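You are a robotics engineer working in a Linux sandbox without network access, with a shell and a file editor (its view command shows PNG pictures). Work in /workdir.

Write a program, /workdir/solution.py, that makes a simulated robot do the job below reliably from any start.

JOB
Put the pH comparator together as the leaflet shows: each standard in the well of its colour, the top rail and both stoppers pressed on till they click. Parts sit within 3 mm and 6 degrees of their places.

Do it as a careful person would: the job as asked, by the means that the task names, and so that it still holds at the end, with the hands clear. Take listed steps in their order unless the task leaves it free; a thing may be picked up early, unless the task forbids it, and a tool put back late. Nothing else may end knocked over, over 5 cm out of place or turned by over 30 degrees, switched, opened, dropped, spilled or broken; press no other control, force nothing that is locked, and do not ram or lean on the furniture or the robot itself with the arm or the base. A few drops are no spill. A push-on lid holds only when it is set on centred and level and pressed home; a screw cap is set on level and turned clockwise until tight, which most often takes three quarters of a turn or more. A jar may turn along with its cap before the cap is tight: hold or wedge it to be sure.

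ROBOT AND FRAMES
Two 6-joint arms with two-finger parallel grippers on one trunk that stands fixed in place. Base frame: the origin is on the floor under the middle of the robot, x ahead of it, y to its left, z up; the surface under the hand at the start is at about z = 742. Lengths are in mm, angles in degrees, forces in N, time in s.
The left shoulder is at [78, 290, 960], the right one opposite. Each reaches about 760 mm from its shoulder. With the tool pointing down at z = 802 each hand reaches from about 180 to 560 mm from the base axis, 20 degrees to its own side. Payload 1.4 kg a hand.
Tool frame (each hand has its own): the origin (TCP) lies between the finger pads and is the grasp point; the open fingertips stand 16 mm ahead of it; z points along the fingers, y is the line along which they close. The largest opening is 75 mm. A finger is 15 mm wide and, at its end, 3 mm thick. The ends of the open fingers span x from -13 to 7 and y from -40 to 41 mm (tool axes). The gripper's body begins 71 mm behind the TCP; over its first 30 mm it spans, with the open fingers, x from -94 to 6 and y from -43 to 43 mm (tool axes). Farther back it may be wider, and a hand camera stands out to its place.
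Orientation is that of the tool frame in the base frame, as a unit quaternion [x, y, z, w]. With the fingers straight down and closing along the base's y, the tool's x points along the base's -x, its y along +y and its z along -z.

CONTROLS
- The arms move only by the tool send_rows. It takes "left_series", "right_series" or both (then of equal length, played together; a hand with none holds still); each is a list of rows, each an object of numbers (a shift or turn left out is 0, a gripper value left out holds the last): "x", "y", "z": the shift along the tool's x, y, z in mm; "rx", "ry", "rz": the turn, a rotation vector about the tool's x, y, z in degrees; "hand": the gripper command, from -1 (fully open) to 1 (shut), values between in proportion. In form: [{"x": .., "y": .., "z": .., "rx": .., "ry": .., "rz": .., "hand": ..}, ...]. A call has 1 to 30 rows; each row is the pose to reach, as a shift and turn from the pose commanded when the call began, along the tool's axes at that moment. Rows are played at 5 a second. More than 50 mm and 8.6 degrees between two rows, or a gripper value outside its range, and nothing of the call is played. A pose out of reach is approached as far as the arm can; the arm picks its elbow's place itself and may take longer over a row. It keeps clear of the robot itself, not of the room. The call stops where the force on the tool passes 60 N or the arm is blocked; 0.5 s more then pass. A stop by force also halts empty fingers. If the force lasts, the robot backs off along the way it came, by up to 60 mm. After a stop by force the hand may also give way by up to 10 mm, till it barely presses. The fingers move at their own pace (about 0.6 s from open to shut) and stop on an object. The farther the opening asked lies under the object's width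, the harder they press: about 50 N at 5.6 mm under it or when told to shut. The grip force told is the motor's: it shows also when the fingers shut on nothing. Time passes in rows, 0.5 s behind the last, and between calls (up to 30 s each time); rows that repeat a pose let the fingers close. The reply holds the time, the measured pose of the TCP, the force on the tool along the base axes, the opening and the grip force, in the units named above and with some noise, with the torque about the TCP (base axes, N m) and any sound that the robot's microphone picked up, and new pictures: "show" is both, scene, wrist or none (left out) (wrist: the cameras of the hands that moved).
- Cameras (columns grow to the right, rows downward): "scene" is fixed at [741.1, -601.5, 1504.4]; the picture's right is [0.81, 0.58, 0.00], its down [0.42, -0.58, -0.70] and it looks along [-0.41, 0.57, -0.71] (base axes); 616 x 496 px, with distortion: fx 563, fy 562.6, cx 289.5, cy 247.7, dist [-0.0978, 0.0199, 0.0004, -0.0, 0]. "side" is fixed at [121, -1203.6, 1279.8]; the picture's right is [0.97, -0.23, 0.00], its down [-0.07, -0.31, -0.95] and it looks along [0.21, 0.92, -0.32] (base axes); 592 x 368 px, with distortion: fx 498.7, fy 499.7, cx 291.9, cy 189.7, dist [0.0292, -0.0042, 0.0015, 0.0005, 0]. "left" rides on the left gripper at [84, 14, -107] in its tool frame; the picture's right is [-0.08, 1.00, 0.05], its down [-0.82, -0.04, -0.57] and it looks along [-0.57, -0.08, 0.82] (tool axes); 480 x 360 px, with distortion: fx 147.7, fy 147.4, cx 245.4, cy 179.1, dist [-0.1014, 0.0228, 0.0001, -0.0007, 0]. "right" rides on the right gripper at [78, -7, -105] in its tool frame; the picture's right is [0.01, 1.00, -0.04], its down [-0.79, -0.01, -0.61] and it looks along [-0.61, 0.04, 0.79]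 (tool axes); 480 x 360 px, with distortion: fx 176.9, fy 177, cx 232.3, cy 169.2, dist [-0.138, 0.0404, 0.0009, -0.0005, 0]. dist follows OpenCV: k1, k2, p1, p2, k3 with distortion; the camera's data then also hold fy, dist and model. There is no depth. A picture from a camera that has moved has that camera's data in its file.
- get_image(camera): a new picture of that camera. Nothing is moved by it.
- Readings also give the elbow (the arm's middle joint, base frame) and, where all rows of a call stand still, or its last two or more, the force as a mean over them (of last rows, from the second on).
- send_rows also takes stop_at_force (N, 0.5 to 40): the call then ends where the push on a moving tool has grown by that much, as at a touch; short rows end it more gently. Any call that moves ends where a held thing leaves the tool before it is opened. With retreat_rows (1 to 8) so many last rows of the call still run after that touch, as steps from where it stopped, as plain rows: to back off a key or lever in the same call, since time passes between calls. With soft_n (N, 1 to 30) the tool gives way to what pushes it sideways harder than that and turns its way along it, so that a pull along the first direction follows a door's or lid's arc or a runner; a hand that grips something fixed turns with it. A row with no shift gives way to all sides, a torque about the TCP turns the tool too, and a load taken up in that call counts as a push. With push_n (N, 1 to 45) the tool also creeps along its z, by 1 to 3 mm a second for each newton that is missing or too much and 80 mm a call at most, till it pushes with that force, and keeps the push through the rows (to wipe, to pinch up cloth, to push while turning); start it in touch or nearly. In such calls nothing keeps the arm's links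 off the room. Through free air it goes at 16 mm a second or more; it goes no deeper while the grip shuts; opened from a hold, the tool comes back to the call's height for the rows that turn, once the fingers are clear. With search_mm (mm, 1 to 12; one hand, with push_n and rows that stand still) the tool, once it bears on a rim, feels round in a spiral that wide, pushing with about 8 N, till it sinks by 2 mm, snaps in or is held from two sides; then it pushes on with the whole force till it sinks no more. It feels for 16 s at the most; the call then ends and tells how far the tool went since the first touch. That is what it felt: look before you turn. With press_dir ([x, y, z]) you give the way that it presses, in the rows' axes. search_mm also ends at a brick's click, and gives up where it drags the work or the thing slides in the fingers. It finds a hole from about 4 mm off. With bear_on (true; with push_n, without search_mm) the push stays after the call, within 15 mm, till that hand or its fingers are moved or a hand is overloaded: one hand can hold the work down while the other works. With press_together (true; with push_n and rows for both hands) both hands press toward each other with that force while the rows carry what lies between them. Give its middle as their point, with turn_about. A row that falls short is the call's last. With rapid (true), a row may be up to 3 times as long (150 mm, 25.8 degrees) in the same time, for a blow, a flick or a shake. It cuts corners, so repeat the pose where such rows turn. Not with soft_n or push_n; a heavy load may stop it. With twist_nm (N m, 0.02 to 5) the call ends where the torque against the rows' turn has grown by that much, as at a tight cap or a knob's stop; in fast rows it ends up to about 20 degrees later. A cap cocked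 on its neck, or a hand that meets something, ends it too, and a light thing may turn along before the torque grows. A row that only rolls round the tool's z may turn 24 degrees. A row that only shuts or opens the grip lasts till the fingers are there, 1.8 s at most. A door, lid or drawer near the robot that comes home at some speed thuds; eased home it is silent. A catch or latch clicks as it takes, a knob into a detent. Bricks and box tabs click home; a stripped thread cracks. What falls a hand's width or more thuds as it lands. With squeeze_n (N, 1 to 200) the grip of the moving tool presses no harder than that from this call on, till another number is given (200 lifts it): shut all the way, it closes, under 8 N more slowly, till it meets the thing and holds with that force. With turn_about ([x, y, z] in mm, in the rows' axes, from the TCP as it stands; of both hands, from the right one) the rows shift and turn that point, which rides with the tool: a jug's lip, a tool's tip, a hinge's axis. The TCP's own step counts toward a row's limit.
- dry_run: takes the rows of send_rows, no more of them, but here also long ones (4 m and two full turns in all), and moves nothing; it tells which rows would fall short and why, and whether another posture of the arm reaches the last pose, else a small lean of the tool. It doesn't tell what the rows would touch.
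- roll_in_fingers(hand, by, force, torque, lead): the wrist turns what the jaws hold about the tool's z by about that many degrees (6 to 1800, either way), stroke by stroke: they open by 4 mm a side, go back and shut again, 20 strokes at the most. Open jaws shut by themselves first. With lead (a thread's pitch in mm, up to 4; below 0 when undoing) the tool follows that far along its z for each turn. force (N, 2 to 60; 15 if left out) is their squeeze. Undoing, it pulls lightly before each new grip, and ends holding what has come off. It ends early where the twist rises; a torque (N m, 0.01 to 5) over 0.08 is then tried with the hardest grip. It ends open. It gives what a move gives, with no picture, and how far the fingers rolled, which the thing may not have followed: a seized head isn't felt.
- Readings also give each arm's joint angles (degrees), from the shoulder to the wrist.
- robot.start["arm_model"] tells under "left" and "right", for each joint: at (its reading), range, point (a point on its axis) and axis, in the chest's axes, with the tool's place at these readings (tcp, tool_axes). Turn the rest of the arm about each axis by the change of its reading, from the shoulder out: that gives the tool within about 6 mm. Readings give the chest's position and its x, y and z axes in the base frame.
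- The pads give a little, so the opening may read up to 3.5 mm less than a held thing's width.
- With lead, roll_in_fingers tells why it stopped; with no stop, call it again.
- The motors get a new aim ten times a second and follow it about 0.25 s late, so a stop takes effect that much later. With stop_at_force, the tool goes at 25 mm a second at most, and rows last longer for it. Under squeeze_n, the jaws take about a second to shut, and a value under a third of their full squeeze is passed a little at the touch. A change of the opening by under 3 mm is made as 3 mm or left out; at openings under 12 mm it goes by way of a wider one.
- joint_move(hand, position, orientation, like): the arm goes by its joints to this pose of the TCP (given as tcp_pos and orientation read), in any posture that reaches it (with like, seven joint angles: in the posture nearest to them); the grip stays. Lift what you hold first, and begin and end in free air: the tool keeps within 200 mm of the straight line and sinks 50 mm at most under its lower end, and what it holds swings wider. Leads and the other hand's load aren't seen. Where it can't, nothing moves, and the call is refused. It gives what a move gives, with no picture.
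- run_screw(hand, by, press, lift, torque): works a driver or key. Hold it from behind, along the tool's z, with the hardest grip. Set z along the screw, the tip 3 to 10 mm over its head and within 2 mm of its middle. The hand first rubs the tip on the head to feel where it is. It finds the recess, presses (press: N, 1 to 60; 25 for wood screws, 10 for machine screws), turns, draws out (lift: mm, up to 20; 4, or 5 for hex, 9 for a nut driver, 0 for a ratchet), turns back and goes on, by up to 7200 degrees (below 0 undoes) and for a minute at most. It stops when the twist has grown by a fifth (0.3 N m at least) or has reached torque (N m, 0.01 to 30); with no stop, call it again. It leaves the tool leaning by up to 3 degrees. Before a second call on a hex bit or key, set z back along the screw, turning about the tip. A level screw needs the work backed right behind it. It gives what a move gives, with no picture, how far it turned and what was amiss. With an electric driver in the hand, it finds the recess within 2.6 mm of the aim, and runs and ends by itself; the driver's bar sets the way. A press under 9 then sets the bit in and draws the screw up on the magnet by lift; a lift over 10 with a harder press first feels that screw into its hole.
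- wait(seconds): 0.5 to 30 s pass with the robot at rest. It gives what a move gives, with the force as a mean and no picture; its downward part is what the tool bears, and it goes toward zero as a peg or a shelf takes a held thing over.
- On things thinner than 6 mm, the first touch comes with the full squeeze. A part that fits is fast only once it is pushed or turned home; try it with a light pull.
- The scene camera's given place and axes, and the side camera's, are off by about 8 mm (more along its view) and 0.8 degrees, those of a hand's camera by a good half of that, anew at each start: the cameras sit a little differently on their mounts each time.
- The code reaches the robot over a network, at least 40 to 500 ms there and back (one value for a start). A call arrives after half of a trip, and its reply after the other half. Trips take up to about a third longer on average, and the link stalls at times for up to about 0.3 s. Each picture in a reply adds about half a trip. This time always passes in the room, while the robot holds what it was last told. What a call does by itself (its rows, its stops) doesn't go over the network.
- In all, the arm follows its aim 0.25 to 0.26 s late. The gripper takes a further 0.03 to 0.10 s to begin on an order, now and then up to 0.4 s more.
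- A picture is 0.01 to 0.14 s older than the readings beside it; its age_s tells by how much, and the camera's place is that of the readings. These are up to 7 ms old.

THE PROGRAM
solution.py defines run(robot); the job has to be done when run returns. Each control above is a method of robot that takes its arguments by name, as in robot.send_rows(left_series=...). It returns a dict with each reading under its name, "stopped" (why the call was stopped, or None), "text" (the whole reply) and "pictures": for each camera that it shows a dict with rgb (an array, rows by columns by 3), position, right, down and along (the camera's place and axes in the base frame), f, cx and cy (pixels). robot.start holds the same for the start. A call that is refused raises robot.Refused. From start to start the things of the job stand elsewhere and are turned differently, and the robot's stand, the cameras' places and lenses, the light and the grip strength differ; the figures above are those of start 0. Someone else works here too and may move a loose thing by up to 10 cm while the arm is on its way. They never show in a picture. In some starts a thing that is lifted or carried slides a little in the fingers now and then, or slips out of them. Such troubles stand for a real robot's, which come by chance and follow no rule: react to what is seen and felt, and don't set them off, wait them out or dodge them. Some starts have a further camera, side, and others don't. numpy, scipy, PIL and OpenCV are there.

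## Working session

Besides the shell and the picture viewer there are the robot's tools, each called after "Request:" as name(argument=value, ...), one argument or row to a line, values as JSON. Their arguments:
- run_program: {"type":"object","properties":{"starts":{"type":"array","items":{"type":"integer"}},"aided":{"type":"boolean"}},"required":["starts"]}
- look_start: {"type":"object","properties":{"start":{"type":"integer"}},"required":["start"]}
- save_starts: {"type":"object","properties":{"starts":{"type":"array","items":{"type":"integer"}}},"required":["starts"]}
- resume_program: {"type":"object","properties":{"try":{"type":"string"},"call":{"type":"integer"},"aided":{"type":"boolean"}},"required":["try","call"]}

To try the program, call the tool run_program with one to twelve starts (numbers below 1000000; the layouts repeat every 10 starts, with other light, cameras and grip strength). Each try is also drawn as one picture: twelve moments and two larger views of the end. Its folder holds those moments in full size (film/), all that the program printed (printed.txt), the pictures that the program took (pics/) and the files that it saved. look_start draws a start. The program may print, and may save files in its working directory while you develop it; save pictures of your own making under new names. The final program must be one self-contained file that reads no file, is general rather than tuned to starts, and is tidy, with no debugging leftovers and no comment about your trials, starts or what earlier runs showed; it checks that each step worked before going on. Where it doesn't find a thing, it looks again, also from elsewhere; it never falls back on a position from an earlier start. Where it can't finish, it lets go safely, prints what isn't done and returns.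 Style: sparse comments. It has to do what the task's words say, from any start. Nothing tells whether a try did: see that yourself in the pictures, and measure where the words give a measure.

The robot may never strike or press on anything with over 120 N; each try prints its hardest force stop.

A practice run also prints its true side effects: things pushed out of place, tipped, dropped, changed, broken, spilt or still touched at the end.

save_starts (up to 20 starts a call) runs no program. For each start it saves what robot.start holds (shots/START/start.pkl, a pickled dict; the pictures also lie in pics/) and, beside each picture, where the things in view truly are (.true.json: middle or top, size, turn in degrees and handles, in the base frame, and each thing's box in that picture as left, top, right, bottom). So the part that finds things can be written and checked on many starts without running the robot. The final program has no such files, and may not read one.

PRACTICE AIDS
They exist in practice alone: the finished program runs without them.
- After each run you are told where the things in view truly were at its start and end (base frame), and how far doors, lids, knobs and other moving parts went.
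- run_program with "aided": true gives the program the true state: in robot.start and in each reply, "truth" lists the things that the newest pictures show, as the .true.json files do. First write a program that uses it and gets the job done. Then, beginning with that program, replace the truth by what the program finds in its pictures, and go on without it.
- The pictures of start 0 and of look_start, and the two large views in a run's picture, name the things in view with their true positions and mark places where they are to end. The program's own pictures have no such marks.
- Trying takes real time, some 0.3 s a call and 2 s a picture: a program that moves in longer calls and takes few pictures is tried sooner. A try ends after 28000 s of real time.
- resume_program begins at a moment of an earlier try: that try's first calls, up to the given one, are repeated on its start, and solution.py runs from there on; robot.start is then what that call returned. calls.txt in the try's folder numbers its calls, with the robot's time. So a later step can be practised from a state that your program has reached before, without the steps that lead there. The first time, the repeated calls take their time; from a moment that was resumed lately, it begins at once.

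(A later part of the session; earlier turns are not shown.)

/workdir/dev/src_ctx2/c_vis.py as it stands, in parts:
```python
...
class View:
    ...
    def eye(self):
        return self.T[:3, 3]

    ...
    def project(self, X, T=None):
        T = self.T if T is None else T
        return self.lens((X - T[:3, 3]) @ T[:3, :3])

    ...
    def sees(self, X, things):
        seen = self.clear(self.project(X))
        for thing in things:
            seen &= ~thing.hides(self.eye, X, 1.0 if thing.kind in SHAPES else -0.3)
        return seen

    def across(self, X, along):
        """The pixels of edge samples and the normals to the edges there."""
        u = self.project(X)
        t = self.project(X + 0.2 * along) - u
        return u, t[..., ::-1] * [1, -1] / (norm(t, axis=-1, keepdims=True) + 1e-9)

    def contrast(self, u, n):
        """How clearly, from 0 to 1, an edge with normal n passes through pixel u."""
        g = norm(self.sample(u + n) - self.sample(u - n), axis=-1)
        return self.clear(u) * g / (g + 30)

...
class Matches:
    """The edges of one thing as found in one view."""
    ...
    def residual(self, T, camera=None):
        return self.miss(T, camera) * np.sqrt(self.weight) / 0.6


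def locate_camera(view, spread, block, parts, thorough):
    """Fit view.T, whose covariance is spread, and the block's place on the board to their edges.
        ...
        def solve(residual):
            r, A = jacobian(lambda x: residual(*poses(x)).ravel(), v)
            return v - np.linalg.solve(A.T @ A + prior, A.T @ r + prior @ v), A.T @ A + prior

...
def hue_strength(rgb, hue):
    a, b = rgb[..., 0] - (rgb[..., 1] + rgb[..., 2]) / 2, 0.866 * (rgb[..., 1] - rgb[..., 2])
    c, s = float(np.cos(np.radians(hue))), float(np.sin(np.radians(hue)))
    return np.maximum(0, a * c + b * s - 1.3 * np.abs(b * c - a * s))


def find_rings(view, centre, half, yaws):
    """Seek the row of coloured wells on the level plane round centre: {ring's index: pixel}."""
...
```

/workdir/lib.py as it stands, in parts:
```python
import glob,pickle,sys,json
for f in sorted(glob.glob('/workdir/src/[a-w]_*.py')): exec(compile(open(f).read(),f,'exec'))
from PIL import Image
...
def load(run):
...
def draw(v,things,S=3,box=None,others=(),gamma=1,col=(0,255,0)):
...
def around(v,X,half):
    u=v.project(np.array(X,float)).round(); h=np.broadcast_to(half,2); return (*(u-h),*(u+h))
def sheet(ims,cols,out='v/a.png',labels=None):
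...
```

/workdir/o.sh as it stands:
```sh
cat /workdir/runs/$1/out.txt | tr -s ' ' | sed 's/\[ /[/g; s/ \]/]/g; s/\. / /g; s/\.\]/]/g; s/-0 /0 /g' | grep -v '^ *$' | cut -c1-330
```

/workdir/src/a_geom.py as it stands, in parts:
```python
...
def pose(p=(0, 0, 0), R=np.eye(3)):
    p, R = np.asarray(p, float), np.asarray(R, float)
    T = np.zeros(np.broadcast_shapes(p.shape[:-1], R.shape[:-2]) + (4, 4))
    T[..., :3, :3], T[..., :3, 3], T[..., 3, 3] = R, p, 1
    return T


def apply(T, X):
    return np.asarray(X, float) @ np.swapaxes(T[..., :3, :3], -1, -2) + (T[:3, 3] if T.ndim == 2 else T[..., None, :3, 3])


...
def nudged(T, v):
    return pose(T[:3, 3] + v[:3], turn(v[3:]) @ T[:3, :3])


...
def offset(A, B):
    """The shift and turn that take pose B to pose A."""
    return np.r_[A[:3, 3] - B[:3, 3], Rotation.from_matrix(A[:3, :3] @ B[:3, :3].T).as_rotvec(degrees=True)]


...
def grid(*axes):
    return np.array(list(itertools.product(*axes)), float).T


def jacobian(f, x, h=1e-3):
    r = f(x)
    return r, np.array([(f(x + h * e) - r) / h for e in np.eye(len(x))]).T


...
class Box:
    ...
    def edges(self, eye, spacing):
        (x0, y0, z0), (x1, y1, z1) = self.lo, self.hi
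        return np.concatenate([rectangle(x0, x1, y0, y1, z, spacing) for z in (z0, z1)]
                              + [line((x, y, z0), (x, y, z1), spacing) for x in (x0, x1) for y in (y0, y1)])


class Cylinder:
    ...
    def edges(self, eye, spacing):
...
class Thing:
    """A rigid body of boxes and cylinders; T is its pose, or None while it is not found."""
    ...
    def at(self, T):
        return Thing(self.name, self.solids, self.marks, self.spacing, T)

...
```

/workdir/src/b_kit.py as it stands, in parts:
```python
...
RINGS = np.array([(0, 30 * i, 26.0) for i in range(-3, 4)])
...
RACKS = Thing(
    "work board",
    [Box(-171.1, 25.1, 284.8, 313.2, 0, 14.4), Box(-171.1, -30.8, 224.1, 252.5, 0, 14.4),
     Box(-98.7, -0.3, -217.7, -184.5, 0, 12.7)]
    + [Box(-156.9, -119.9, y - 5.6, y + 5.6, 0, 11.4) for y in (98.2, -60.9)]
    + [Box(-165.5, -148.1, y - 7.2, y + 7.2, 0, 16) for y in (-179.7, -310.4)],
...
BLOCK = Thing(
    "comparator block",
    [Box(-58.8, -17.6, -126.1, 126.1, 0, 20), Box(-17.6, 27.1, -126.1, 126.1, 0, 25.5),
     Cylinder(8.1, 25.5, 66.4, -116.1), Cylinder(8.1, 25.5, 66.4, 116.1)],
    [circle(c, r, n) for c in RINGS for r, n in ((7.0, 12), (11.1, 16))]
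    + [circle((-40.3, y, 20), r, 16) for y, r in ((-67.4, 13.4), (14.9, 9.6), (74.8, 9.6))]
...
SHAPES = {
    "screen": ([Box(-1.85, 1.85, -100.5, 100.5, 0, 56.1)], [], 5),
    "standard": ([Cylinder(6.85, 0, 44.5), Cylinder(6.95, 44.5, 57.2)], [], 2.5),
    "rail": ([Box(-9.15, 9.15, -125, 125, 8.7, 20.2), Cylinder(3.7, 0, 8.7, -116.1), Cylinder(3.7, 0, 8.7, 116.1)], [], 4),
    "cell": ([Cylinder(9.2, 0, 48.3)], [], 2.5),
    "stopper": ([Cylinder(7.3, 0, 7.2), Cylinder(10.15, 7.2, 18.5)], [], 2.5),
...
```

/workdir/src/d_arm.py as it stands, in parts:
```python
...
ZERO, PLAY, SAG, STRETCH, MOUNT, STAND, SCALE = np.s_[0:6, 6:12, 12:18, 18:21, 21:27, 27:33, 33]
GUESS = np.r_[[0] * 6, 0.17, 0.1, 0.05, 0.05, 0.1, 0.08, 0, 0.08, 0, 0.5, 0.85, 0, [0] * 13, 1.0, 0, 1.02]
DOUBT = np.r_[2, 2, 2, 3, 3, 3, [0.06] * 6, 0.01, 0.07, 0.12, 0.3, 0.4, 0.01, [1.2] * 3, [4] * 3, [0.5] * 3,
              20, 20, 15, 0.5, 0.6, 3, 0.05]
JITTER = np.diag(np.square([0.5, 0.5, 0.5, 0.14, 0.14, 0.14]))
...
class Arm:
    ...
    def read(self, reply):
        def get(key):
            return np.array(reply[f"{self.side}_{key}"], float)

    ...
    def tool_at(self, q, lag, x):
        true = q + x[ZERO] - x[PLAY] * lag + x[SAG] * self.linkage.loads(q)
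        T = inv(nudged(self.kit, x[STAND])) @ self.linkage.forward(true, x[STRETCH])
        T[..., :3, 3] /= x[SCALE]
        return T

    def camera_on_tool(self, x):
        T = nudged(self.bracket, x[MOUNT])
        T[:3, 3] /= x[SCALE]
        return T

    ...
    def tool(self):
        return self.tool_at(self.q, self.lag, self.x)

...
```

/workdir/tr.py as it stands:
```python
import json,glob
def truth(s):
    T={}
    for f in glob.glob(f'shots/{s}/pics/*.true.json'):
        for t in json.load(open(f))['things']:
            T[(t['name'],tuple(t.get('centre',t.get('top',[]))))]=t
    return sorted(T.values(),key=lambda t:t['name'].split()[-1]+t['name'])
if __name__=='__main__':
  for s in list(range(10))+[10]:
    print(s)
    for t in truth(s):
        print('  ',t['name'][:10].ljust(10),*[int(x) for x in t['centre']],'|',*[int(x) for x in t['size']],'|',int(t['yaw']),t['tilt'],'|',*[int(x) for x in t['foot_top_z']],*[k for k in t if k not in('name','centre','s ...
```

```bash
cd /workdir && cat >> lib.py <<'E'
def thing(n,T): return Thing(n,*SHAPES[n.split()[-1]]).at(T)
def posed(v,n): return thing(n,v.tool@v.grip if v.held==n else v.parts[n])
E
cat > t.py <<'E'
from lib import *
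L,V,arms=load('runs/017_start4'); n='opal screen'
k=min(i for i,v in enumerate(V) if v.held==n)
sheet([draw(v,[posed(v,n)],2,(170,0,320,230),gamma=.9) for v in V[k-2:k+2]],4)
L,V,arms=load('runs/017_start1'); n='outer stopper'
k=min(i for i,v in enumerate(V) if v.held==n)
W=[(v,n) for v in V[k-2:k+2]]
n='middle stopper'; k=max(i for i,v in enumerate(V) if v.held=='outer cell'); W+=[(V[k+2],n),(V[k+8],n)]
sheet([draw(v,th,4,around(v,posed(v,n).middle,25)) for o in (0,1) for v,n in W for th in [[posed(v,n)][:o]]],6,'v/b.png')
E
python3 t.py; sh o.sh 017_start1 | grep "^middle stopper"
```

```text
middle stopper right 39 1.5 check [-0.4 -0.4 0] 0.0 0.56 !! the middle stopper isn't where it was
middle stopper right 50 1.8 check [0.7 0.7 -0] 0.1 0 !! the middle stopper isn't where it was
middle stopper right 50 2.9 2.6 1.1 check [1.7 0.3 -0] 0.11 0 !! the middle stopper isn't where it was
middle stopper right 50 1.8 check [1.5 0.6 0] 0.49 0.37 1.7 0.7 gap 19.4 check [0.3 1.7 0] 0.47 0.57 grip [0.9 0.4 1.2 0.2 0.5 0.1]
```

View /workdir/v/a.png

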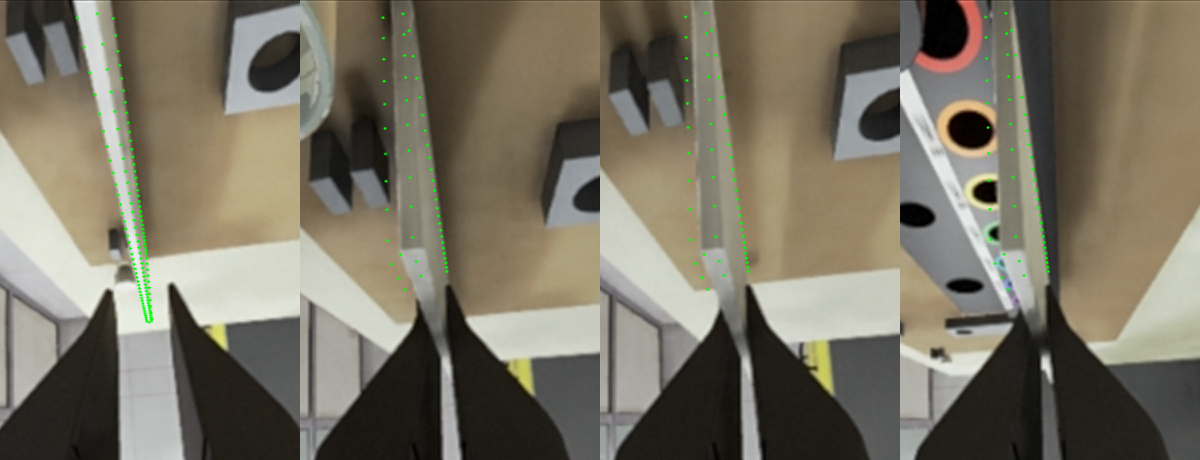

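View /workdir/v/b.png

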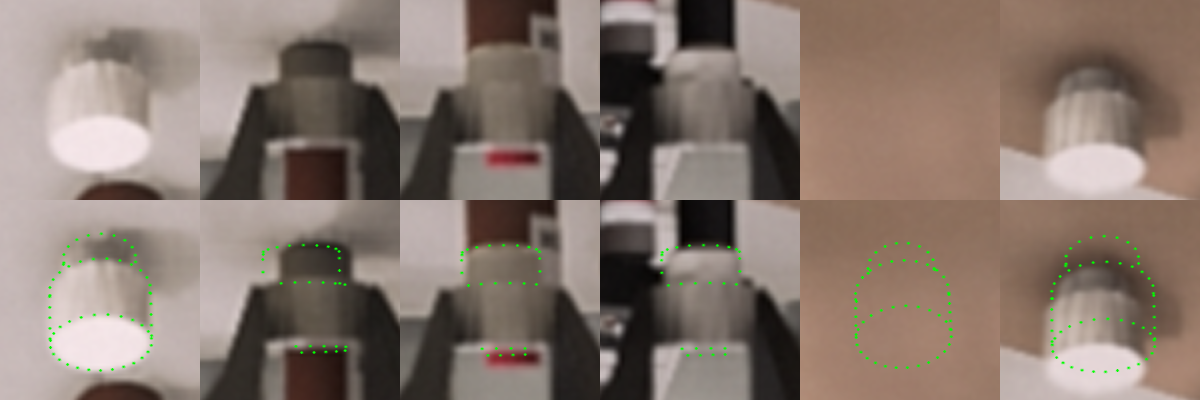

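```bash
cd /workdir && cat > t.py <<'E'
from lib import *
L,V,arms=load('runs/017_start1')
k=max(i for i,v in enumerate(V) if v.held=='outer cell')
print([(v.side[0],round(float(v.support),2)) for v in V[k:k+24]])
for v in V[k+2:k+23]: print(v.parts.get('middle stopper',pose())[:3,3].round(1),offset(v.tool,v.model).round(1)) if 'middle stopper' in v.parts else 0
sheet([draw(v,[RACKS,BLOCK.at(v.block)]+[thing(n,T) for n,T in v.parts.items()],1.5,(0,0,480,260)) for v in (V[k+8],V[k+20])],2)
L,V,arms=load('runs/017_start3'); v=V[-1]
sheet([draw(v,th,3,around(v,(0,0,40),(150,55))) for th in ([],[thing(n,T) for n,T in v.parts.items() if 'cell' in n or 'screen' in n])],1,'v/b.png')
E
python3 t.py
```

```text
[('l', 0.52), ('l', 0.5), ('r', 0.56), ('r', 0.66), ('r', 0.65), ('r', 0.48), ('r', 0.54), ('r', 0.66), ('r', 0.0), ('r', 0.51), ('r', 0.66), ('r', 0.61), ('r', 0.59), ('r', 0.61), ('r', 0.0), ('r', 0.65), ('r', 0.66), ('r', 0.6), ('r', 0.61), ('r', 0.64), ('r', 0.37), ('r', 0.57), ('r', 0.57), ('r', 0.54)]
[  35.5 -263.1    0. ] [ 0.6  0.   0.6  0.  -0.1 -0.1]
[  81.3 -174.3    0. ] [-0.  0. -0. -0.  0.  0.]
[  81.3 -174.5   -0. ] [-0.  0.  0. -0.  0. -0.]
[  81.4 -174.3   -0. ] [-1.2 -0.1 -2.3  0.1  0.5 -0. ]
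[  82.9 -173.8   -0. ] [-0.7  0.2 -0.9 -0.   0.2 -0.1]
[  84.5 -171.7   31.5] [-0.2 -0.3 -0.8  0.   0.2 -0.1]
```

View /workdir/v/a.png

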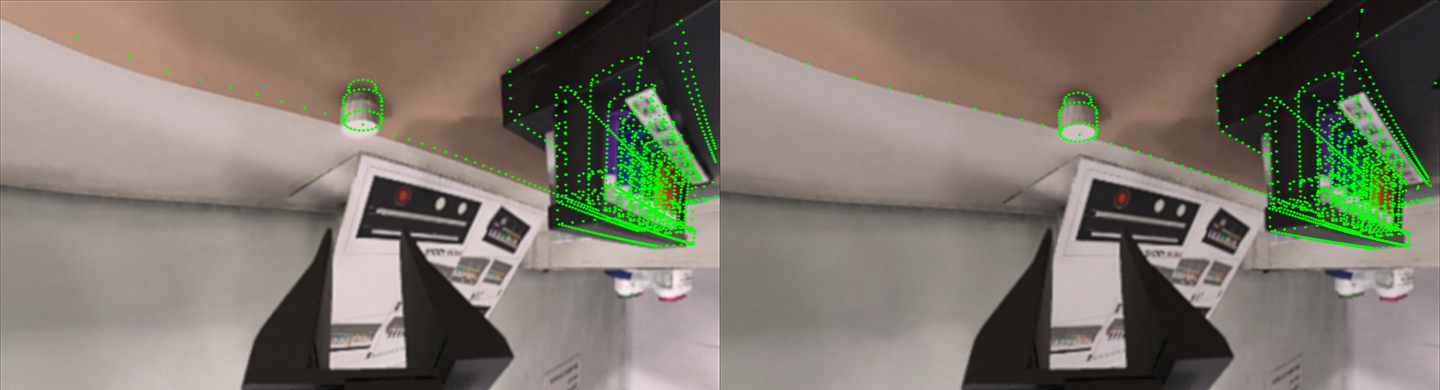

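View /workdir/v/b.png

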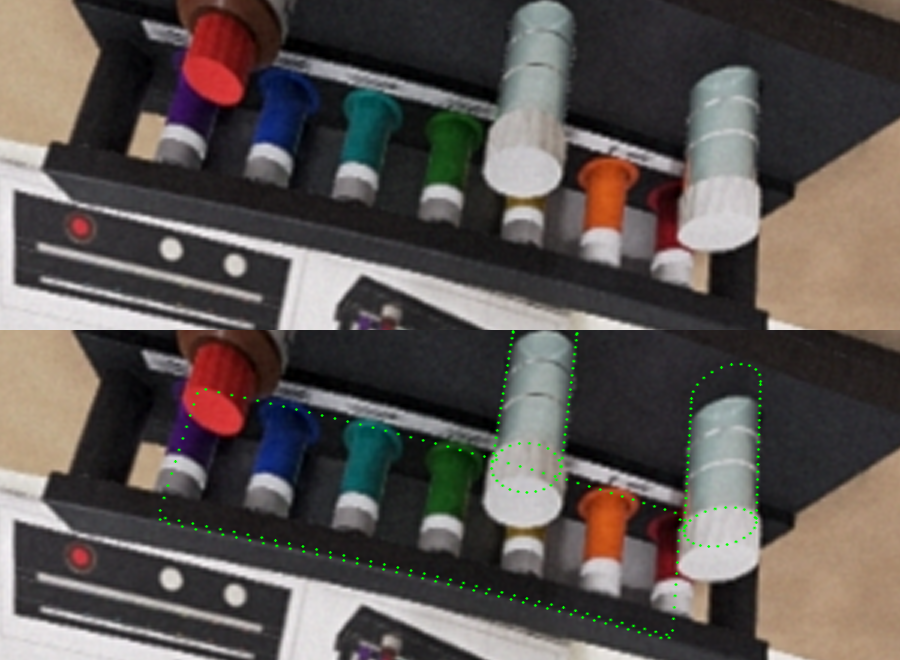

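```bash
cd /workdir && export OMP_NUM_THREADS=1 OPENBLAS_NUM_THREADS=1; cat > t.py <<'E'
from lib import *
D={}
for run in ('017_start1','017_start2','017_start3','013_start0'):
  L,V,arms=load('runs/'+run)
  for side,a in arms.items():
    S=[]
    for v in V:
        if v.side!=side or (v.held is None and v.gap<27 and v.gap>1 and v.tool[2,3]<70): continue
        b=BLOCK.at(v.block); b.spread=np.diag([.3,.3,.1])**2; T0=v.T.copy()
        seen=locate_camera(v,np.diag([3,3,3,1.5,1.5,1.5])**2,b,[thing(n,T) for n,T in v.parts.items()],False)
        if seen and v.support>0.45: S.append((v.q,v.lag,T0,*seen))
    D[run,side]=(a,S); print(run,side,len(S),a.x[SAG],a.x[PLAY],a.x[MOUNT])
pickle.dump(D,open('v/sight.pkl','wb'))
E
python3 t.py; cat > t2.py <<'E'
from lib import *
D=pickle.load(open('v/sight.pkl','rb'))
def feats(a,q,kind):
    L=a.linkage; d=(q-L.rest)*L.sign; p=np.radians(L.bend[0]+d[1:4].sum()); r=np.radians(L.bend[1]+d[4]); y=np.radians(L.bend[2]+d[5]); F=[]; E=np.eye(6); c,s=np.cos,np.sin
    if 'g' in kind: F+=[E[j]*np.radians(d[j]) for j in range(6)]
    if 'q' in kind: F+=[E[j]*np.radians(d[j])**2 for j in range(6)]
    if 'c' in kind: F+=[E[3]*c(p)*c(y),E[4]*c(p)*c(r)*s(y),E[5]*(s(p)*s(y)),E[5]*c(p)*s(r)*c(y)]
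    if 'p' in kind: F+=[E[3]*c(p),E[4]*(c(p)-1)*s(r),E[3]*s(p)*(c(r)-1)]
    for j in range(6):
        if str(j+1) in kind: F+=[E[j]*np.radians(d[j])]
    return np.array(F).reshape(-1,6)
for key,(a,S) in D.items():
    out=[]
    for kind in ('','g','c','p','cp','gq','gqcp'):
        F=[feats(a,s[0],kind) for s in S]; n=len(F[0]); x=np.r_[a.x,np.zeros(n)]; G=np.r_[GUESS,np.zeros(n)]; P=np.diag(np.r_[DOUBT,np.ones(n)]**-2.)
        for it in range(2):
            H=P.copy(); b=P@(G-x); R=[]
            for (q,lag,T,info,pull),f in zip(S,F):
                def fun(x):
                    y=x[:34].copy(); y[ZERO]+=x[34:]@f; return offset(T,a.tool_at(q,lag,y)@a.camera_on_tool(y))
                r,A=jacobian(fun,x,1e-4); r=r+np.linalg.solve(info+1e-3*np.eye(6),pull); W=inv(inv(info+1e-3*np.eye(6))+JITTER/4); m=r@W@r; W=W/(1+m/40)
                H+=A.T@W@A; b-=A.T@W@r; R.append(m)
            x=x+np.linalg.solve(H,b)
        out.append(f'{kind}:{np.median(R):.1f}/{np.percentile(R,95):.0f}')
        if kind in('g','cp'): out.append(str(x[34:].round(1)))
    print(key[0][-1],key[1][0],*out)
E
python3 t2.py | tr -s ' '
```

```text
017_start1 left 61 [ 0.    0.06 -0.    0.41  0.9   0.  ] [0.17 0.08 0.02 0.   0.09 0.09] [ 2.95 -3.53  4.64 -0.34 -0.14  0.21]
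017_start1 right 56 [ 0.    0.11 -0.04  0.39  0.99  0.  ] [0.2  0.15 0.02 0.03 0.08 0.08] [ 4.63  3.44 -2.38 -0.04 -0.3  -0.06]
017_start2 left 17 [ 0.    0.06 -0.01  0.26  0.77  0.  ] [0.17 0.11 0.02 0.04 0.08 0.07] [-7.56 -2.28  1.82  0.27  0.12  0.04]
017_start2 right 84 [ 0.    0.06 -0.04  0.41  0.81  0.  ] [0.17 0.13 0.04 0.05 0.08 0.05] [-6.91  3.2   1.14  0.01 -0.6  -0.15]
017_start3 left 55 [0.   0.04 0.02 0.39 0.96 0.  ] [0.17 0.09 0.02 0.02 0.09 0.08] [ 4.27  1.38 -4.14 -0.37 -0.39 -0.08]
017_start3 right 49 [0.   0.05 0.06 0.35 0.84 0.  ] [0.19 0.11 0.02 0.03 0.1  0.05] [ 0.39  3.04 -4.63  0.17 -0.25 -0.01]
013_start0 left 59 [ 0.    0.07 -0.01  0.48  0.92  0.  ] [0.15 0.09 0.03 0.04 0.06 0.09] [ 1.19 -2.24 -5.12 -0.25 -0.09  0.22]
013_start0 right 90 [ 0.    0.11 -0.32  0.72  0.77  0.  ] [0.18 0.08 0.07 0.05 0.1  0.05] [-0.22 -0.65 -0.22 -0.34 -0.23 -0.06]
1 l :4.3/9 g:3.9/10 [-0.1 0.4 0.1 0.3 0.1 -0.1] c:4.1/9 p:4.2/10 cp:3.9/9 [-0.1 -0.1 0.2 -0.1 0.7 0.2 -0.1] gq:3.8/9 gqcp:3.5/8
1 r :10.2/40 g:9.0/32 [0.2 1.1 0.3 0.4 0. 0. ] c:9.4/40 p:8.9/40 cp:8.9/40 [ 0.1 0.2 -0.1 -0. -0.4 1.5 0.2] gq:7.1/27 gqcp:6.6/29
2 l :4.2/10 g:4.0/11 [-0.2 -0. 0.1 0.1 0.1 -0. ] c:4.4/10 p:4.0/10 cp:4.0/9 [ 0. -0.2 0.1 0.2 0. -0.2 -0.3] gq:3.9/10 gqcp:3.3/8
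2 r :3.9/17 g:4.0/16 [ 0. -0. 0.2 0.2 -0. -0. ] c:3.9/14 p:3.5/12 cp:3.5/11 [-0.2 -0.1 0. 0.2 1.4 -0.2 0.2] gq:3.5/12 gqcp:3.5/11
3 l :3.8/8 g:3.6/7 [-0.1 0.1 0.1 0.1 0. -0. ] c:4.0/7 p:4.0/8 cp:4.0/7 [ 0.2 -0.3 0.1 0.2 0.3 0.7 -0.2] gq:3.8/7 gqcp:3.6/6
3 r :3.9/36 g:4.1/34 [ 0. 0. 0.2 0.2 -0. 0. ] c:3.9/34 p:3.7/36 cp:3.8/35 [ 0.2 0.3 -0.1 -0.4 0.3 0.5 -0.2] gq:3.8/33 gqcp:3.2/33
0 l :5.7/16 g:5.0/11 [-0.2 0.2 0.1 0. 0.1 -0. ] c:5.0/12 p:5.2/16 cp:4.8/12 [ 0.1 -0.2 0.2 -0.1 0.4 0.1 -0.8] gq:4.9/11 gqcp:4.4/11
0 r :18.0/69 g:19.9/68 [ 0.1 0.8 -0. 0.8 -0.1 -0. ] c:17.2/72 p:18.5/68 cp:18.1/70 [-0.2 -0.2 0. -0. 2.2 -0.2 0.5] gq:20.2/62 gqcp:18.3/60
```

```bash
cd /workdir && export OMP_NUM_THREADS=1 OPENBLAS_NUM_THREADS=1; cat > t.py <<'E'
from lib import *
L,V,arms=load('runs/017_start1'); a=arms['right']
W=[v for v in V if v.side=='right']; x=W[20].x
for v in W[18::1][:34]:
    b=BLOCK.at(v.block); b.spread=np.diag([.3,.3,.1])**2; s0=v.support
    seen=locate_camera(v,np.diag([2,2,2,1.5,1.5,1.5])**2,b,[thing(n,T) for n,T in v.parts.items()],True)
    print(v.i,str(v.held)[:3],v.q.round(),offset(v.T,a.tool_at(v.q,v.lag,x)@a.camera_on_tool(x)).round(1),round(s0,2),round(v.support,2),offset(b.T,pose())[[0,1,5]].round(1))
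E
python3 t.py | tr -s ' ' | sed 's/\. / /g; s/\[ /[/g'
```

```text
74 Non [38 49 48 49 88 -3.] [1 0.4 0.4 -0 0 -0 ] 0.55 0.6 [0.3 -0.1 -0 ]
76 Non [33 37 67 27 89 -3.] [0.6 0.1 0.2 0.1 0 0.2] 0.66 0.67 [0 -0.2 0.1]
340 Non [13 31 107 0 91 1.] [-0.4 0.4 0.2 -0 0 0 ] 0.63 0.64 [0.5 0.2 -0 ]
345 Non [13 37 110 -9 91 1.] [-0.1 0.3 1.5 -0.1 0 0.1] 0.59 0.61 [0.4 0.2 0 ]
347 mid [13 33 108 -4 91 1.] [0.8 0.3 0.5 0 -0.2 0.1] 0.62 0.64 [0.4 0.3 -0 ]
352 mid [40 67 43 27 89 -2.] [-0.6 0.5 0.3 -0.1 0.2 0 ] 0.65 0.65 [0.7 0.3 0 ]
359 Non [39 65 39 31 89 -2.] [-0.9 0.6 -0.2 0.2 0.1 0.1] 0.61 0.64 [4.4 1.5 -0.8]
390 Non [14 60 54 24 92 1.] [0.6 1.2 0.6 -0.1 -0.1 -0.2] 0.56 0.62 [3.9 1.3 -1 ]
393 Non [14 53 41 51 88 -3.] [-0.2 -0.9 -1.6 0.2 -0.1 -0 ] 0.66 0.69 [4 1.5 -1 ]
395 Non [21 42 60 29 89 -3.] [1.4 -0.7 -0.2 0.2 0.1 0.1] 0.65 0.67 [4 1.4 -1 ]
397 Non [7 38 67 27 90 -3.] [0.4 0.7 0.2 0.3 -0.1 0.3] 0.48 0.55 [4 1.4 -1 ]
399 Non [6 44 58 44 88 -3.] [2.8 -0.1 -2 0.3 -0.4 0.2] 0.54 0.6 [4.2 1.9 -1.3]
401 Non [23 50 48 49 88 -3.] [0.9 0.5 -0.2 0 -0.1 -0 ] 0.66 0.67 [3.8 1.4 -1 ]
404 Non [17 72 36 20 72 -18.] [0 0.5 0.1 0 0 0 ] 0 0 [3.7 1.6 -1 ]
407 Non [21 39 64 27 89 -3.] [2 0.1 0.4 0.2 -0.1 0 ] 0.51 0.67 [3.7 1.6 -1 ]
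409 Non [28 50 46 35 88 -3.] [0.8 0.5 -0.2 0 -0.1 -0 ] 0.66 0.67 [3.6 1.5 -1 ]
411 Non [14 39 65 27 89 -3.] [1.1 0.2 -1.2 0.2 -0.1 0.1] 0.61 0.65 [3.7 1.6 -1 ]
413 Non [15 44 57 45 88 -3.] [2.1 0.2 -0.4 0.1 -0.2 -0 ] 0.59 0.64 [3.7 1.6 -0.9]
415 Non [30 28 82 21 89 -2.] [-0.3 0.4 -0.5 0.2 0.1 0.1] 0.61 0.67 [3.7 1.6 -1 ]
420 Non [17 72 36 20 72 -18.] [0 0.5 0.2 0.1 0 0 ] 0 0 [3.7 1.6 -1 ]
423 Non [21 40 63 27 89 -3.] [1.8 0.2 0.3 0.1 -0.2 0 ] 0.65 0.68 [3.7 1.6 -1 ]
425 Non [28 50 47 34 88 -3.] [0.7 0.8 0.1 0.1 -0.1 -0 ] 0.66 0.67 [3.5 1.5 -1 ]
427 Non [14 39 66 27 89 -3.] [1.1 0.2 -1.2 0.1 -0.2 0.2] 0.6 0.64 [3.6 1.6 -1 ]
429 Non [15 45 57 45 88 -2.] [2 -0.1 -0.3 0.1 -0.3 -0 ] 0.61 0.64 [3.7 1.6 -0.9]
431 Non [30 28 82 21 89 -3.] [-0.3 -0 -0.3 0 0 0 ] 0.64 0.66 [3.7 1.5 -1 ]
434 Non [17 72 35 21 72 -17.] [-2.4 -0.2 -1.6 0.2 0.8 -0.1] 0.37 0.47 [5.8 1.4 -1 ]
439 Non [17 79 38 10 72 -18.] [-4.1 0.2 -1.2 0 0.2 -0.4] 0.57 0.64 [5.2 2 -1.2]
441 mid [17 75 38 14 71 -18.] [-1.7 0.3 -1.6 0.1 0.5 -0.1] 0.57 0.59 [5.9 1 -1 ]
446 mid [40 56 67 2 90 -2.] [0.3 0.4 1 -0 0 0 ] 0.54 0.57 [3.4 1.5 -1.1]
452 Non [40 53 67 4 89 -2.] [0.1 1.4 0.6 0.1 -0.2 -0 ] 0.55 0.63 [3.3 1.4 -1 ]
467 Non [0 25 124 -23 90 -2.] [1.5 2.3 -1.5 0.1 -0.3 0.2] 0.58 0.6 [3.5 1.9 -1 ]
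471 Non [0 39 126 -39 90 -2.] [3.6 2.6 2.8 0.2 0.7 0.2] 0.4 0 [3.6 1.8 -1 ]
473 out [0 33 126 -33 90 -3.] [3.6 1.8 0.3 0.1 -0.5 0.3] 0.51 0.51 [3.4 2 -1 ]
478 out [43 70 39 17 85 -6.] [-1.9 0.7 0.2 0 0.2 0.1] 0.59 0.6 [4.5 2 -0.8]
```

```bash
cd /workdir && export OMP_NUM_THREADS=1 OPENBLAS_NUM_THREADS=1; cat > ed.py <<'E'
class F:
    def __init__(s,p): s.p='/workdir/src/'+p+'.py'; s.s=open(s.p).read()
    def __enter__(s): return s
    def __exit__(s,e,*a):
        if e is None: open(s.p,'w').write(s.s)
    def rep(s,a,b):
        assert s.s.count(a)==1,(s.s.count(a),a)
        s.s=s.s.replace(a,b)
    def cut(s,a,b,new):
        i=s.s.index(a); j=s.s.index(b,i) if b else len(s.s); s.s=s.s[:i]+new+s.s[j:]
E
python3 - <<'E'
from ed import F
with F('c_vis') as f:
    f.cut('def locate_camera(','def hue_strength(','''def seen_edges(view, thing, others):
    """A thing's edge samples that the view shows: points and directions."""
    E = thing.edges(view.eye)
    E = np.c_[apply(thing.T, E[:, :3]), E[:, 3:] @ thing.T[:3, :3].T]
    return E[view.sees(E[:, :3], others)]


def best_shift(view, E):
    """Some of the edge samples and their pixels, after the one shift of them all that fits the picture best."""
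    u, n = view.across(E[:, :3], E[:, 3:])
    shifts = grid(*[np.arange(-15, 16, 1.5)] * 2).T
    span = norm(view.project(E[:, :3] + E[:, 3:]) - u, axis=1)
    some = np.s_[::len(E) // 12 + 1]
    return E[some, :3], u[some] + shifts[(view.contrast(u + shifts[:, None], n) @ span).argmax()]


def locate_camera(view, spread, block, parts, thorough):
    """Fit view.T, whose covariance is spread, and the block's place on the board to their edges.

    Returns what the picture tells about the camera, as an information matrix and vector, or None.
    """
    T0, B0 = view.T, block.T

    def poses(v):
        return nudged(B0, np.r_[v[6:8], 0, 0, 0, v[8]]), nudged(T0, v[:6])

    def fit(reaches, loose, slid, points=(), pixels=()):
        prior, v = inv(block_diag(spread + loose, block.spread + np.diag([slid, slid, slid / 3]) ** 2)), np.zeros(9)

        def solve(residual):
            r, A = jacobian(lambda x: residual(*poses(x)).ravel(), v)
            return v - np.linalg.solve(A.T @ A + prior, A.T @ r + prior @ v), A.T @ A + prior

        for _ in range(4 if len(points) else 0):
            v = solve(lambda B, T: view.project(apply(B @ inv(B0), points), T) - pixels)[0]
        for reach in reaches:
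            B, view.T = poses(v)
            a, b = Matches(view, block.at(B), parts + [RACKS], reach), Matches(view, RACKS, parts + [block.at(B)], reach)
            v, info = solve(lambda B, T: np.r_[a.residual(B, T), b.residual(RACKS.T, T)])
        view.T = T0
        support = min((a.weight.sum() + b.weight.sum()) / (len(a.X) + len(b.X) + 20), (a.weight.sum() + 50) / (len(a.X) + 50))
        return support - 0.03 * (len(points) > 0), v, inv(info), spread + loose

    fits, wide = [fit((3, 2, 2), 0, 0)], (6, 5, 4, 3, 2, 2, 2)
    if thorough or fits[0][0] < 0.5:
        E = seen_edges(view, block, parts)
        both = np.r_[E, seen_edges(view, RACKS, parts + [block])]
        if len(both) > 40:
            fits.append(fit(wide, np.diag([1.5] * 3 + [0.7] * 3) ** 2, 0, *best_shift(view, both)))
        if len(E) > 100:
            fits.append(fit(wide, 0, 5, *best_shift(view, E)))
    if thorough or max(f[0] for f in fits) < 0.45:
        rings = find_rings(view, apply(B0, RINGS[3]), 170, range(-60, 61, 2))
        if rings:
            fits.append(fit(wide, 0, 0 if thorough else 50, apply(B0, RINGS[list(rings)]), list(rings.values())))
    view.support, v, spreads, prior = max(fits, key=lambda f: f[0])
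    if view.support < (0.4 if thorough else 0.34):
        view.support = 0
        return None
    (block.T, view.T), block.spread = poses(v), spreads[6:, 6:] + np.diag([0.1, 0.1, 0.03]) ** 2
    return inv(spreads[:6, :6]) - inv(prior), inv(spreads[:6, :6]) @ v[:6]


''')
E
cat > t.py <<'E'
from lib import *
for run in ('017_start1','017_start3','015_start3'):
  L,V,arms=load('runs/'+run)
  for k,v in enumerate(V):
    if k>30 and v.support<0.46:
        a=arms[v.side]; x=[w for w in V[:k] if w.side==v.side][-1].x
        b=BLOCK.at(V[k-1].block); b.spread=np.diag([.3,.3,.1])**2; s0=v.support; T0=v.T=a.tool_at(v.q,v.lag,x)@a.camera_on_tool(x)
        seen=locate_camera(v,JITTER*1.3,b,[thing(n,T) for n,T in v.parts.items()],False)
        print(run,v.i,offset(v.T,T0).round(1),round(s0,2),round(v.support,2),offset(b.T,pose())[[0,1,5]].round(1))
E
python3 t.py | tr -s ' '
```

```text
017_start1 223 [-0.3 0.1 -0.5 0.1 -0. 0. ] 0.45 0.45 [ 0.6 -0.2 0.1]
017_start1 278 [ 0.2 0.3 -0.4 0. 0. -0. ] 0.46 0.44 [ 0.7 -0.1 0.1]
017_start1 404 [-3.8 0.1 -2.1 0.1 0.3 -0.1] 0 0.46 [ 4. 1.5 -0.9]
017_start1 420 [-4. 0.1 -2.3 -0. 0.3 -0.1] 0 0.43 [ 3.9 1.6 -0.9]
017_start1 434 [-4.1 -0.2 -2.3 0.1 0.4 -0.1] 0.37 0.45 [ 4. 1.5 -0.9]
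017_start1 471 [3.5 1.7 2.9 0.1 0.8 0.2] 0.4 0.37 [ 3.6 1.8 -1. ]
017_start3 195 [ 0.1 0.1 0.3 0.1 -0.2 0. ] 0.45 0.45 [ 0.3 -0.3 0.1]
015_start3 139 [0. 0. 0. 0. 0. 0.] 0 0 [-2.3 -0.9 -0.2]
015_start3 141 [0. 0. 0. 0. 0. 0.] 0 0 [-2.3 -0.9 -0.2]
015_start3 146 [0. 0. 0. 0. 0. 0.] 0 0 [-2.3 -0.9 -0.2]
015_start3 148 [0. 0. 0. 0. 0. 0.] 0 0 [-2.3 -0.9 -0.2]
015_start3 151 [0. 0. 0. 0. 0. 0.] 0 0 [-2.3 -0.9 -0.2]
```

```bash
cd /workdir && for s in 1 2 3; do sh o.sh 017_start$s | grep lifts | head -14 | sed 's/ lifts \[\([^]]*\)\] \[[^]]*\]/\1:/' | tr '\n' '|'; echo; done; for s in 1 2 3; do sh o.sh 017_start$s | grep -o "in hand [^]]*\] [0-9.]*" | sed 's/.*\] 0//' | tr '\n' ' '; echo; done;  sh o.sh 017_start3 | sed -n '/^top rail/,/^middle cell/p' | cut -c1-150;  sh o.sh 017_start3 | sed -n '/^middle stopper/,/^outer st/p' | cut -c1-150
```

```text
19.2 0.3: 0.36 0.11 0.6|0 -0: 0.43 0.43 0.6|-0.2 -0.2: 0.52 0.52 0.62|0 -0: 0.48 0.48 0.63|-0.1 -0.1: 0.47 0.47 0.64|-0.2 -0.2: 0.58 0.58 0.63|-0.2 -0.2: 0.55 0.55 0.59|0 -0: 0.5 0.5 0.6|0.4 0.9: 0.47 0.47 0.62|0.3 0.3: 0.39 0.39 0.61|0.4 0.4: 0.4 0.4 0.5|0.4 0.4: 0.54 0.54 0.55|
-0.4 -0.9: 0.54 0.54 0.67|0 0: 0.47 0.47 0.67|-0.2 -0.2: 0.55 0.55 0.68|-0.2 -0.2: 0.57 0.57 0.69|-0.2 -0.2: 0.63 0.63 0.69|-0.1 -0.1: 0.54 0.54 0.71|0.1 0.1: 0.58 0.58 0.7|-0.7 -0.7: 0.52 0.52 0.66|0.9 1.2: 0.46 0.46 0.65|1.4 1.4: 0.27 0.27 0.64|1.8 1.8: 0.32 0.32 0.64|1.5 1.5: 0.38 0.37 0.61|2.2 2.2: 0.46 0.4 0.66|0.7 0.7: 0.38 0.38 0.62|
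-0.8 -1: 0.5 0.5 0.74|0.1 0.1: 0.62 0.62 0.74|0 -0: 0.51 0.51 0.69|-0.2 -0.2: 0.57 0.57 0.69|-0.1 -0.1: 0.58 0.58 0.72|-0.1 -0.1: 0.59 0.59 0.75|-0.1 -0.1: 0.54 0.54 0.74|-0.1 -0.1: 0.59 0.59 0.73|0.7 1.1: 0.51 0.51 0.73|-0.2 -0.2: 0.38 0.38 0.72|0 -0: 0.47 0.47 0.69|1.5 1.5: 0.57 0.57 0.71|0.8 0.8: 0.44 0.44 0.65|0.3 0.3: 0.6 0.6 0.71|
.5 .57 .4 .4 .34 .33 .36 .49 .38 .31 .36 .54 .37 .3 .46 .43 .41 .36 .59 .64 .47 .48 .4 .45 .3 .32 .35 .24 .3 .25 .23 .21 .22 .29 .2 .19 .25 .25 
.63 .51 .48 .4 .41 .36 .44 .39 .39 .44 .53 .45 .43 .67 .64 .44 .54 .49 .43 .62 .4 .35 .34 .29 .41 .37 .36 .31 .36 .4 .38 .4 
.59 .6 .58 .47 .6 .62 .65 .55 .61 .48 .59 .52 .56 .53 .52 .49 .5 .54 .5 .59 .53 .71 .5 .38 .5 .49 .52 .48 .45 .49 .35 .49 .57 .53 
top rail left 27 0.3 check [-0.1 -0.1 -0.2] 0.56 0.58 0.2 gap 17.6 check [-0.1 -0.2 -0.5] 0.58 0.56 grip [0.6 -0.3 0.2 0 0 0.5]
 in hand [-0.2 0.1 -0.1 0 -0.3 -0.1] 0.71 0.59 lean 15 5.0 2.1 
 in hand [-0.3 -0.1 -0.2 0 -0.4 -0] 0.5 0.69 1.8 1.0 1.3 0.7 at [0.1 0.5 10.8 -0.1 0.5 12] then [0.1 0.9 7 0.1 0.9 8.2] 8.900000000000006 [0 0.4 1.4] 
 seated [0.1 0.9 7 0.1 0.9 8.2] [0 0.4 1.4] block [0 0 -0.1]
 lifts [0.7 1.1] [0.1 -0.3 0.9 0.1 0 0] 0.51 0.51 0.73
1.4 1.0 [-0.2 0.2 8.9] [1 -0.8 80.1] False
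 [-0.1 -1.4 15.2] [0.4 -0.6 78.6] False
 [-2.6 1.3 14.9] [-0.7 -0.2 77] False
 [-2.8 0.4 18.7] [-2.8 0.9 74.1] False
 [-4.4 1.8 22.5] [-4.3 1.5 71.4] False
<< 343 send_rows None ['heard: snap'] >>
 [-0.5 -1.1 26.1] [-6.6 2.7 63.7] True
middle cell right 39 1.3 check [-0.3 -0.6 0] 0.36 0.71 2.0 0.5 gap 17.4 check [0.9 -0.8 -0] 0.35 0.63 grip [-0.5 -0.2 0.1 0.2 0.1 0.2]
middle stopper right 33 0.8 check [0.4 0 0] 0.6 0.71 1.8 0.7 gap 18.7 check [0.5 -0.1 0] 0.33 0.61 grip [-0.5 -0.2 0 0.2 -0.1 0.2]
 in hand [-0.2 0.1 0.1 0 -0.1 -0] 0.45 0.68 lean 0 3.1 1.6 
 in hand [-0.1 0.2 0 0 -0.1 0] 0.49 0.7 2.0 1.4 1.4 1.4 0.2 at [-0.4 -0.2 9.6] then [-0.2 0 0.9] 6.799999999999997 [-0.8 0.2 1.5] 
 seated [1.2 0.6 0.5] [0.3 1.1 1.3] block [0.7 0 0.1]
 lifts [1.5 1.5] [0 -0.2 1.5 0 0 0] 0.57 0.57 0.71
2.2 1.4 0.2 [0.8 -1.1 8.4] [-34.3 12.1 69.1] False
 [-2.3 0.8 12.6] [-35.2 12.8 67.9] False
 [-3.2 2.2 15.1] [-37.5 13.7 66] False
 [-1.6 0.7 19.6] [-41.8 17 63.6] False
<< 436 send_rows None ['heard: snap'] >>
 [-2.4 1.2 22] [-44.5 18.3 60.2] True
outer stopper left 27 0.4 check [0.1 0.4 0] 0.52 0.62 0.6 gap 18.9 check [1 -0.1 -0] 0.52 0.53 grip [-2.3 -0.6 -2.3 -0.1 -0.3 0.1]
```

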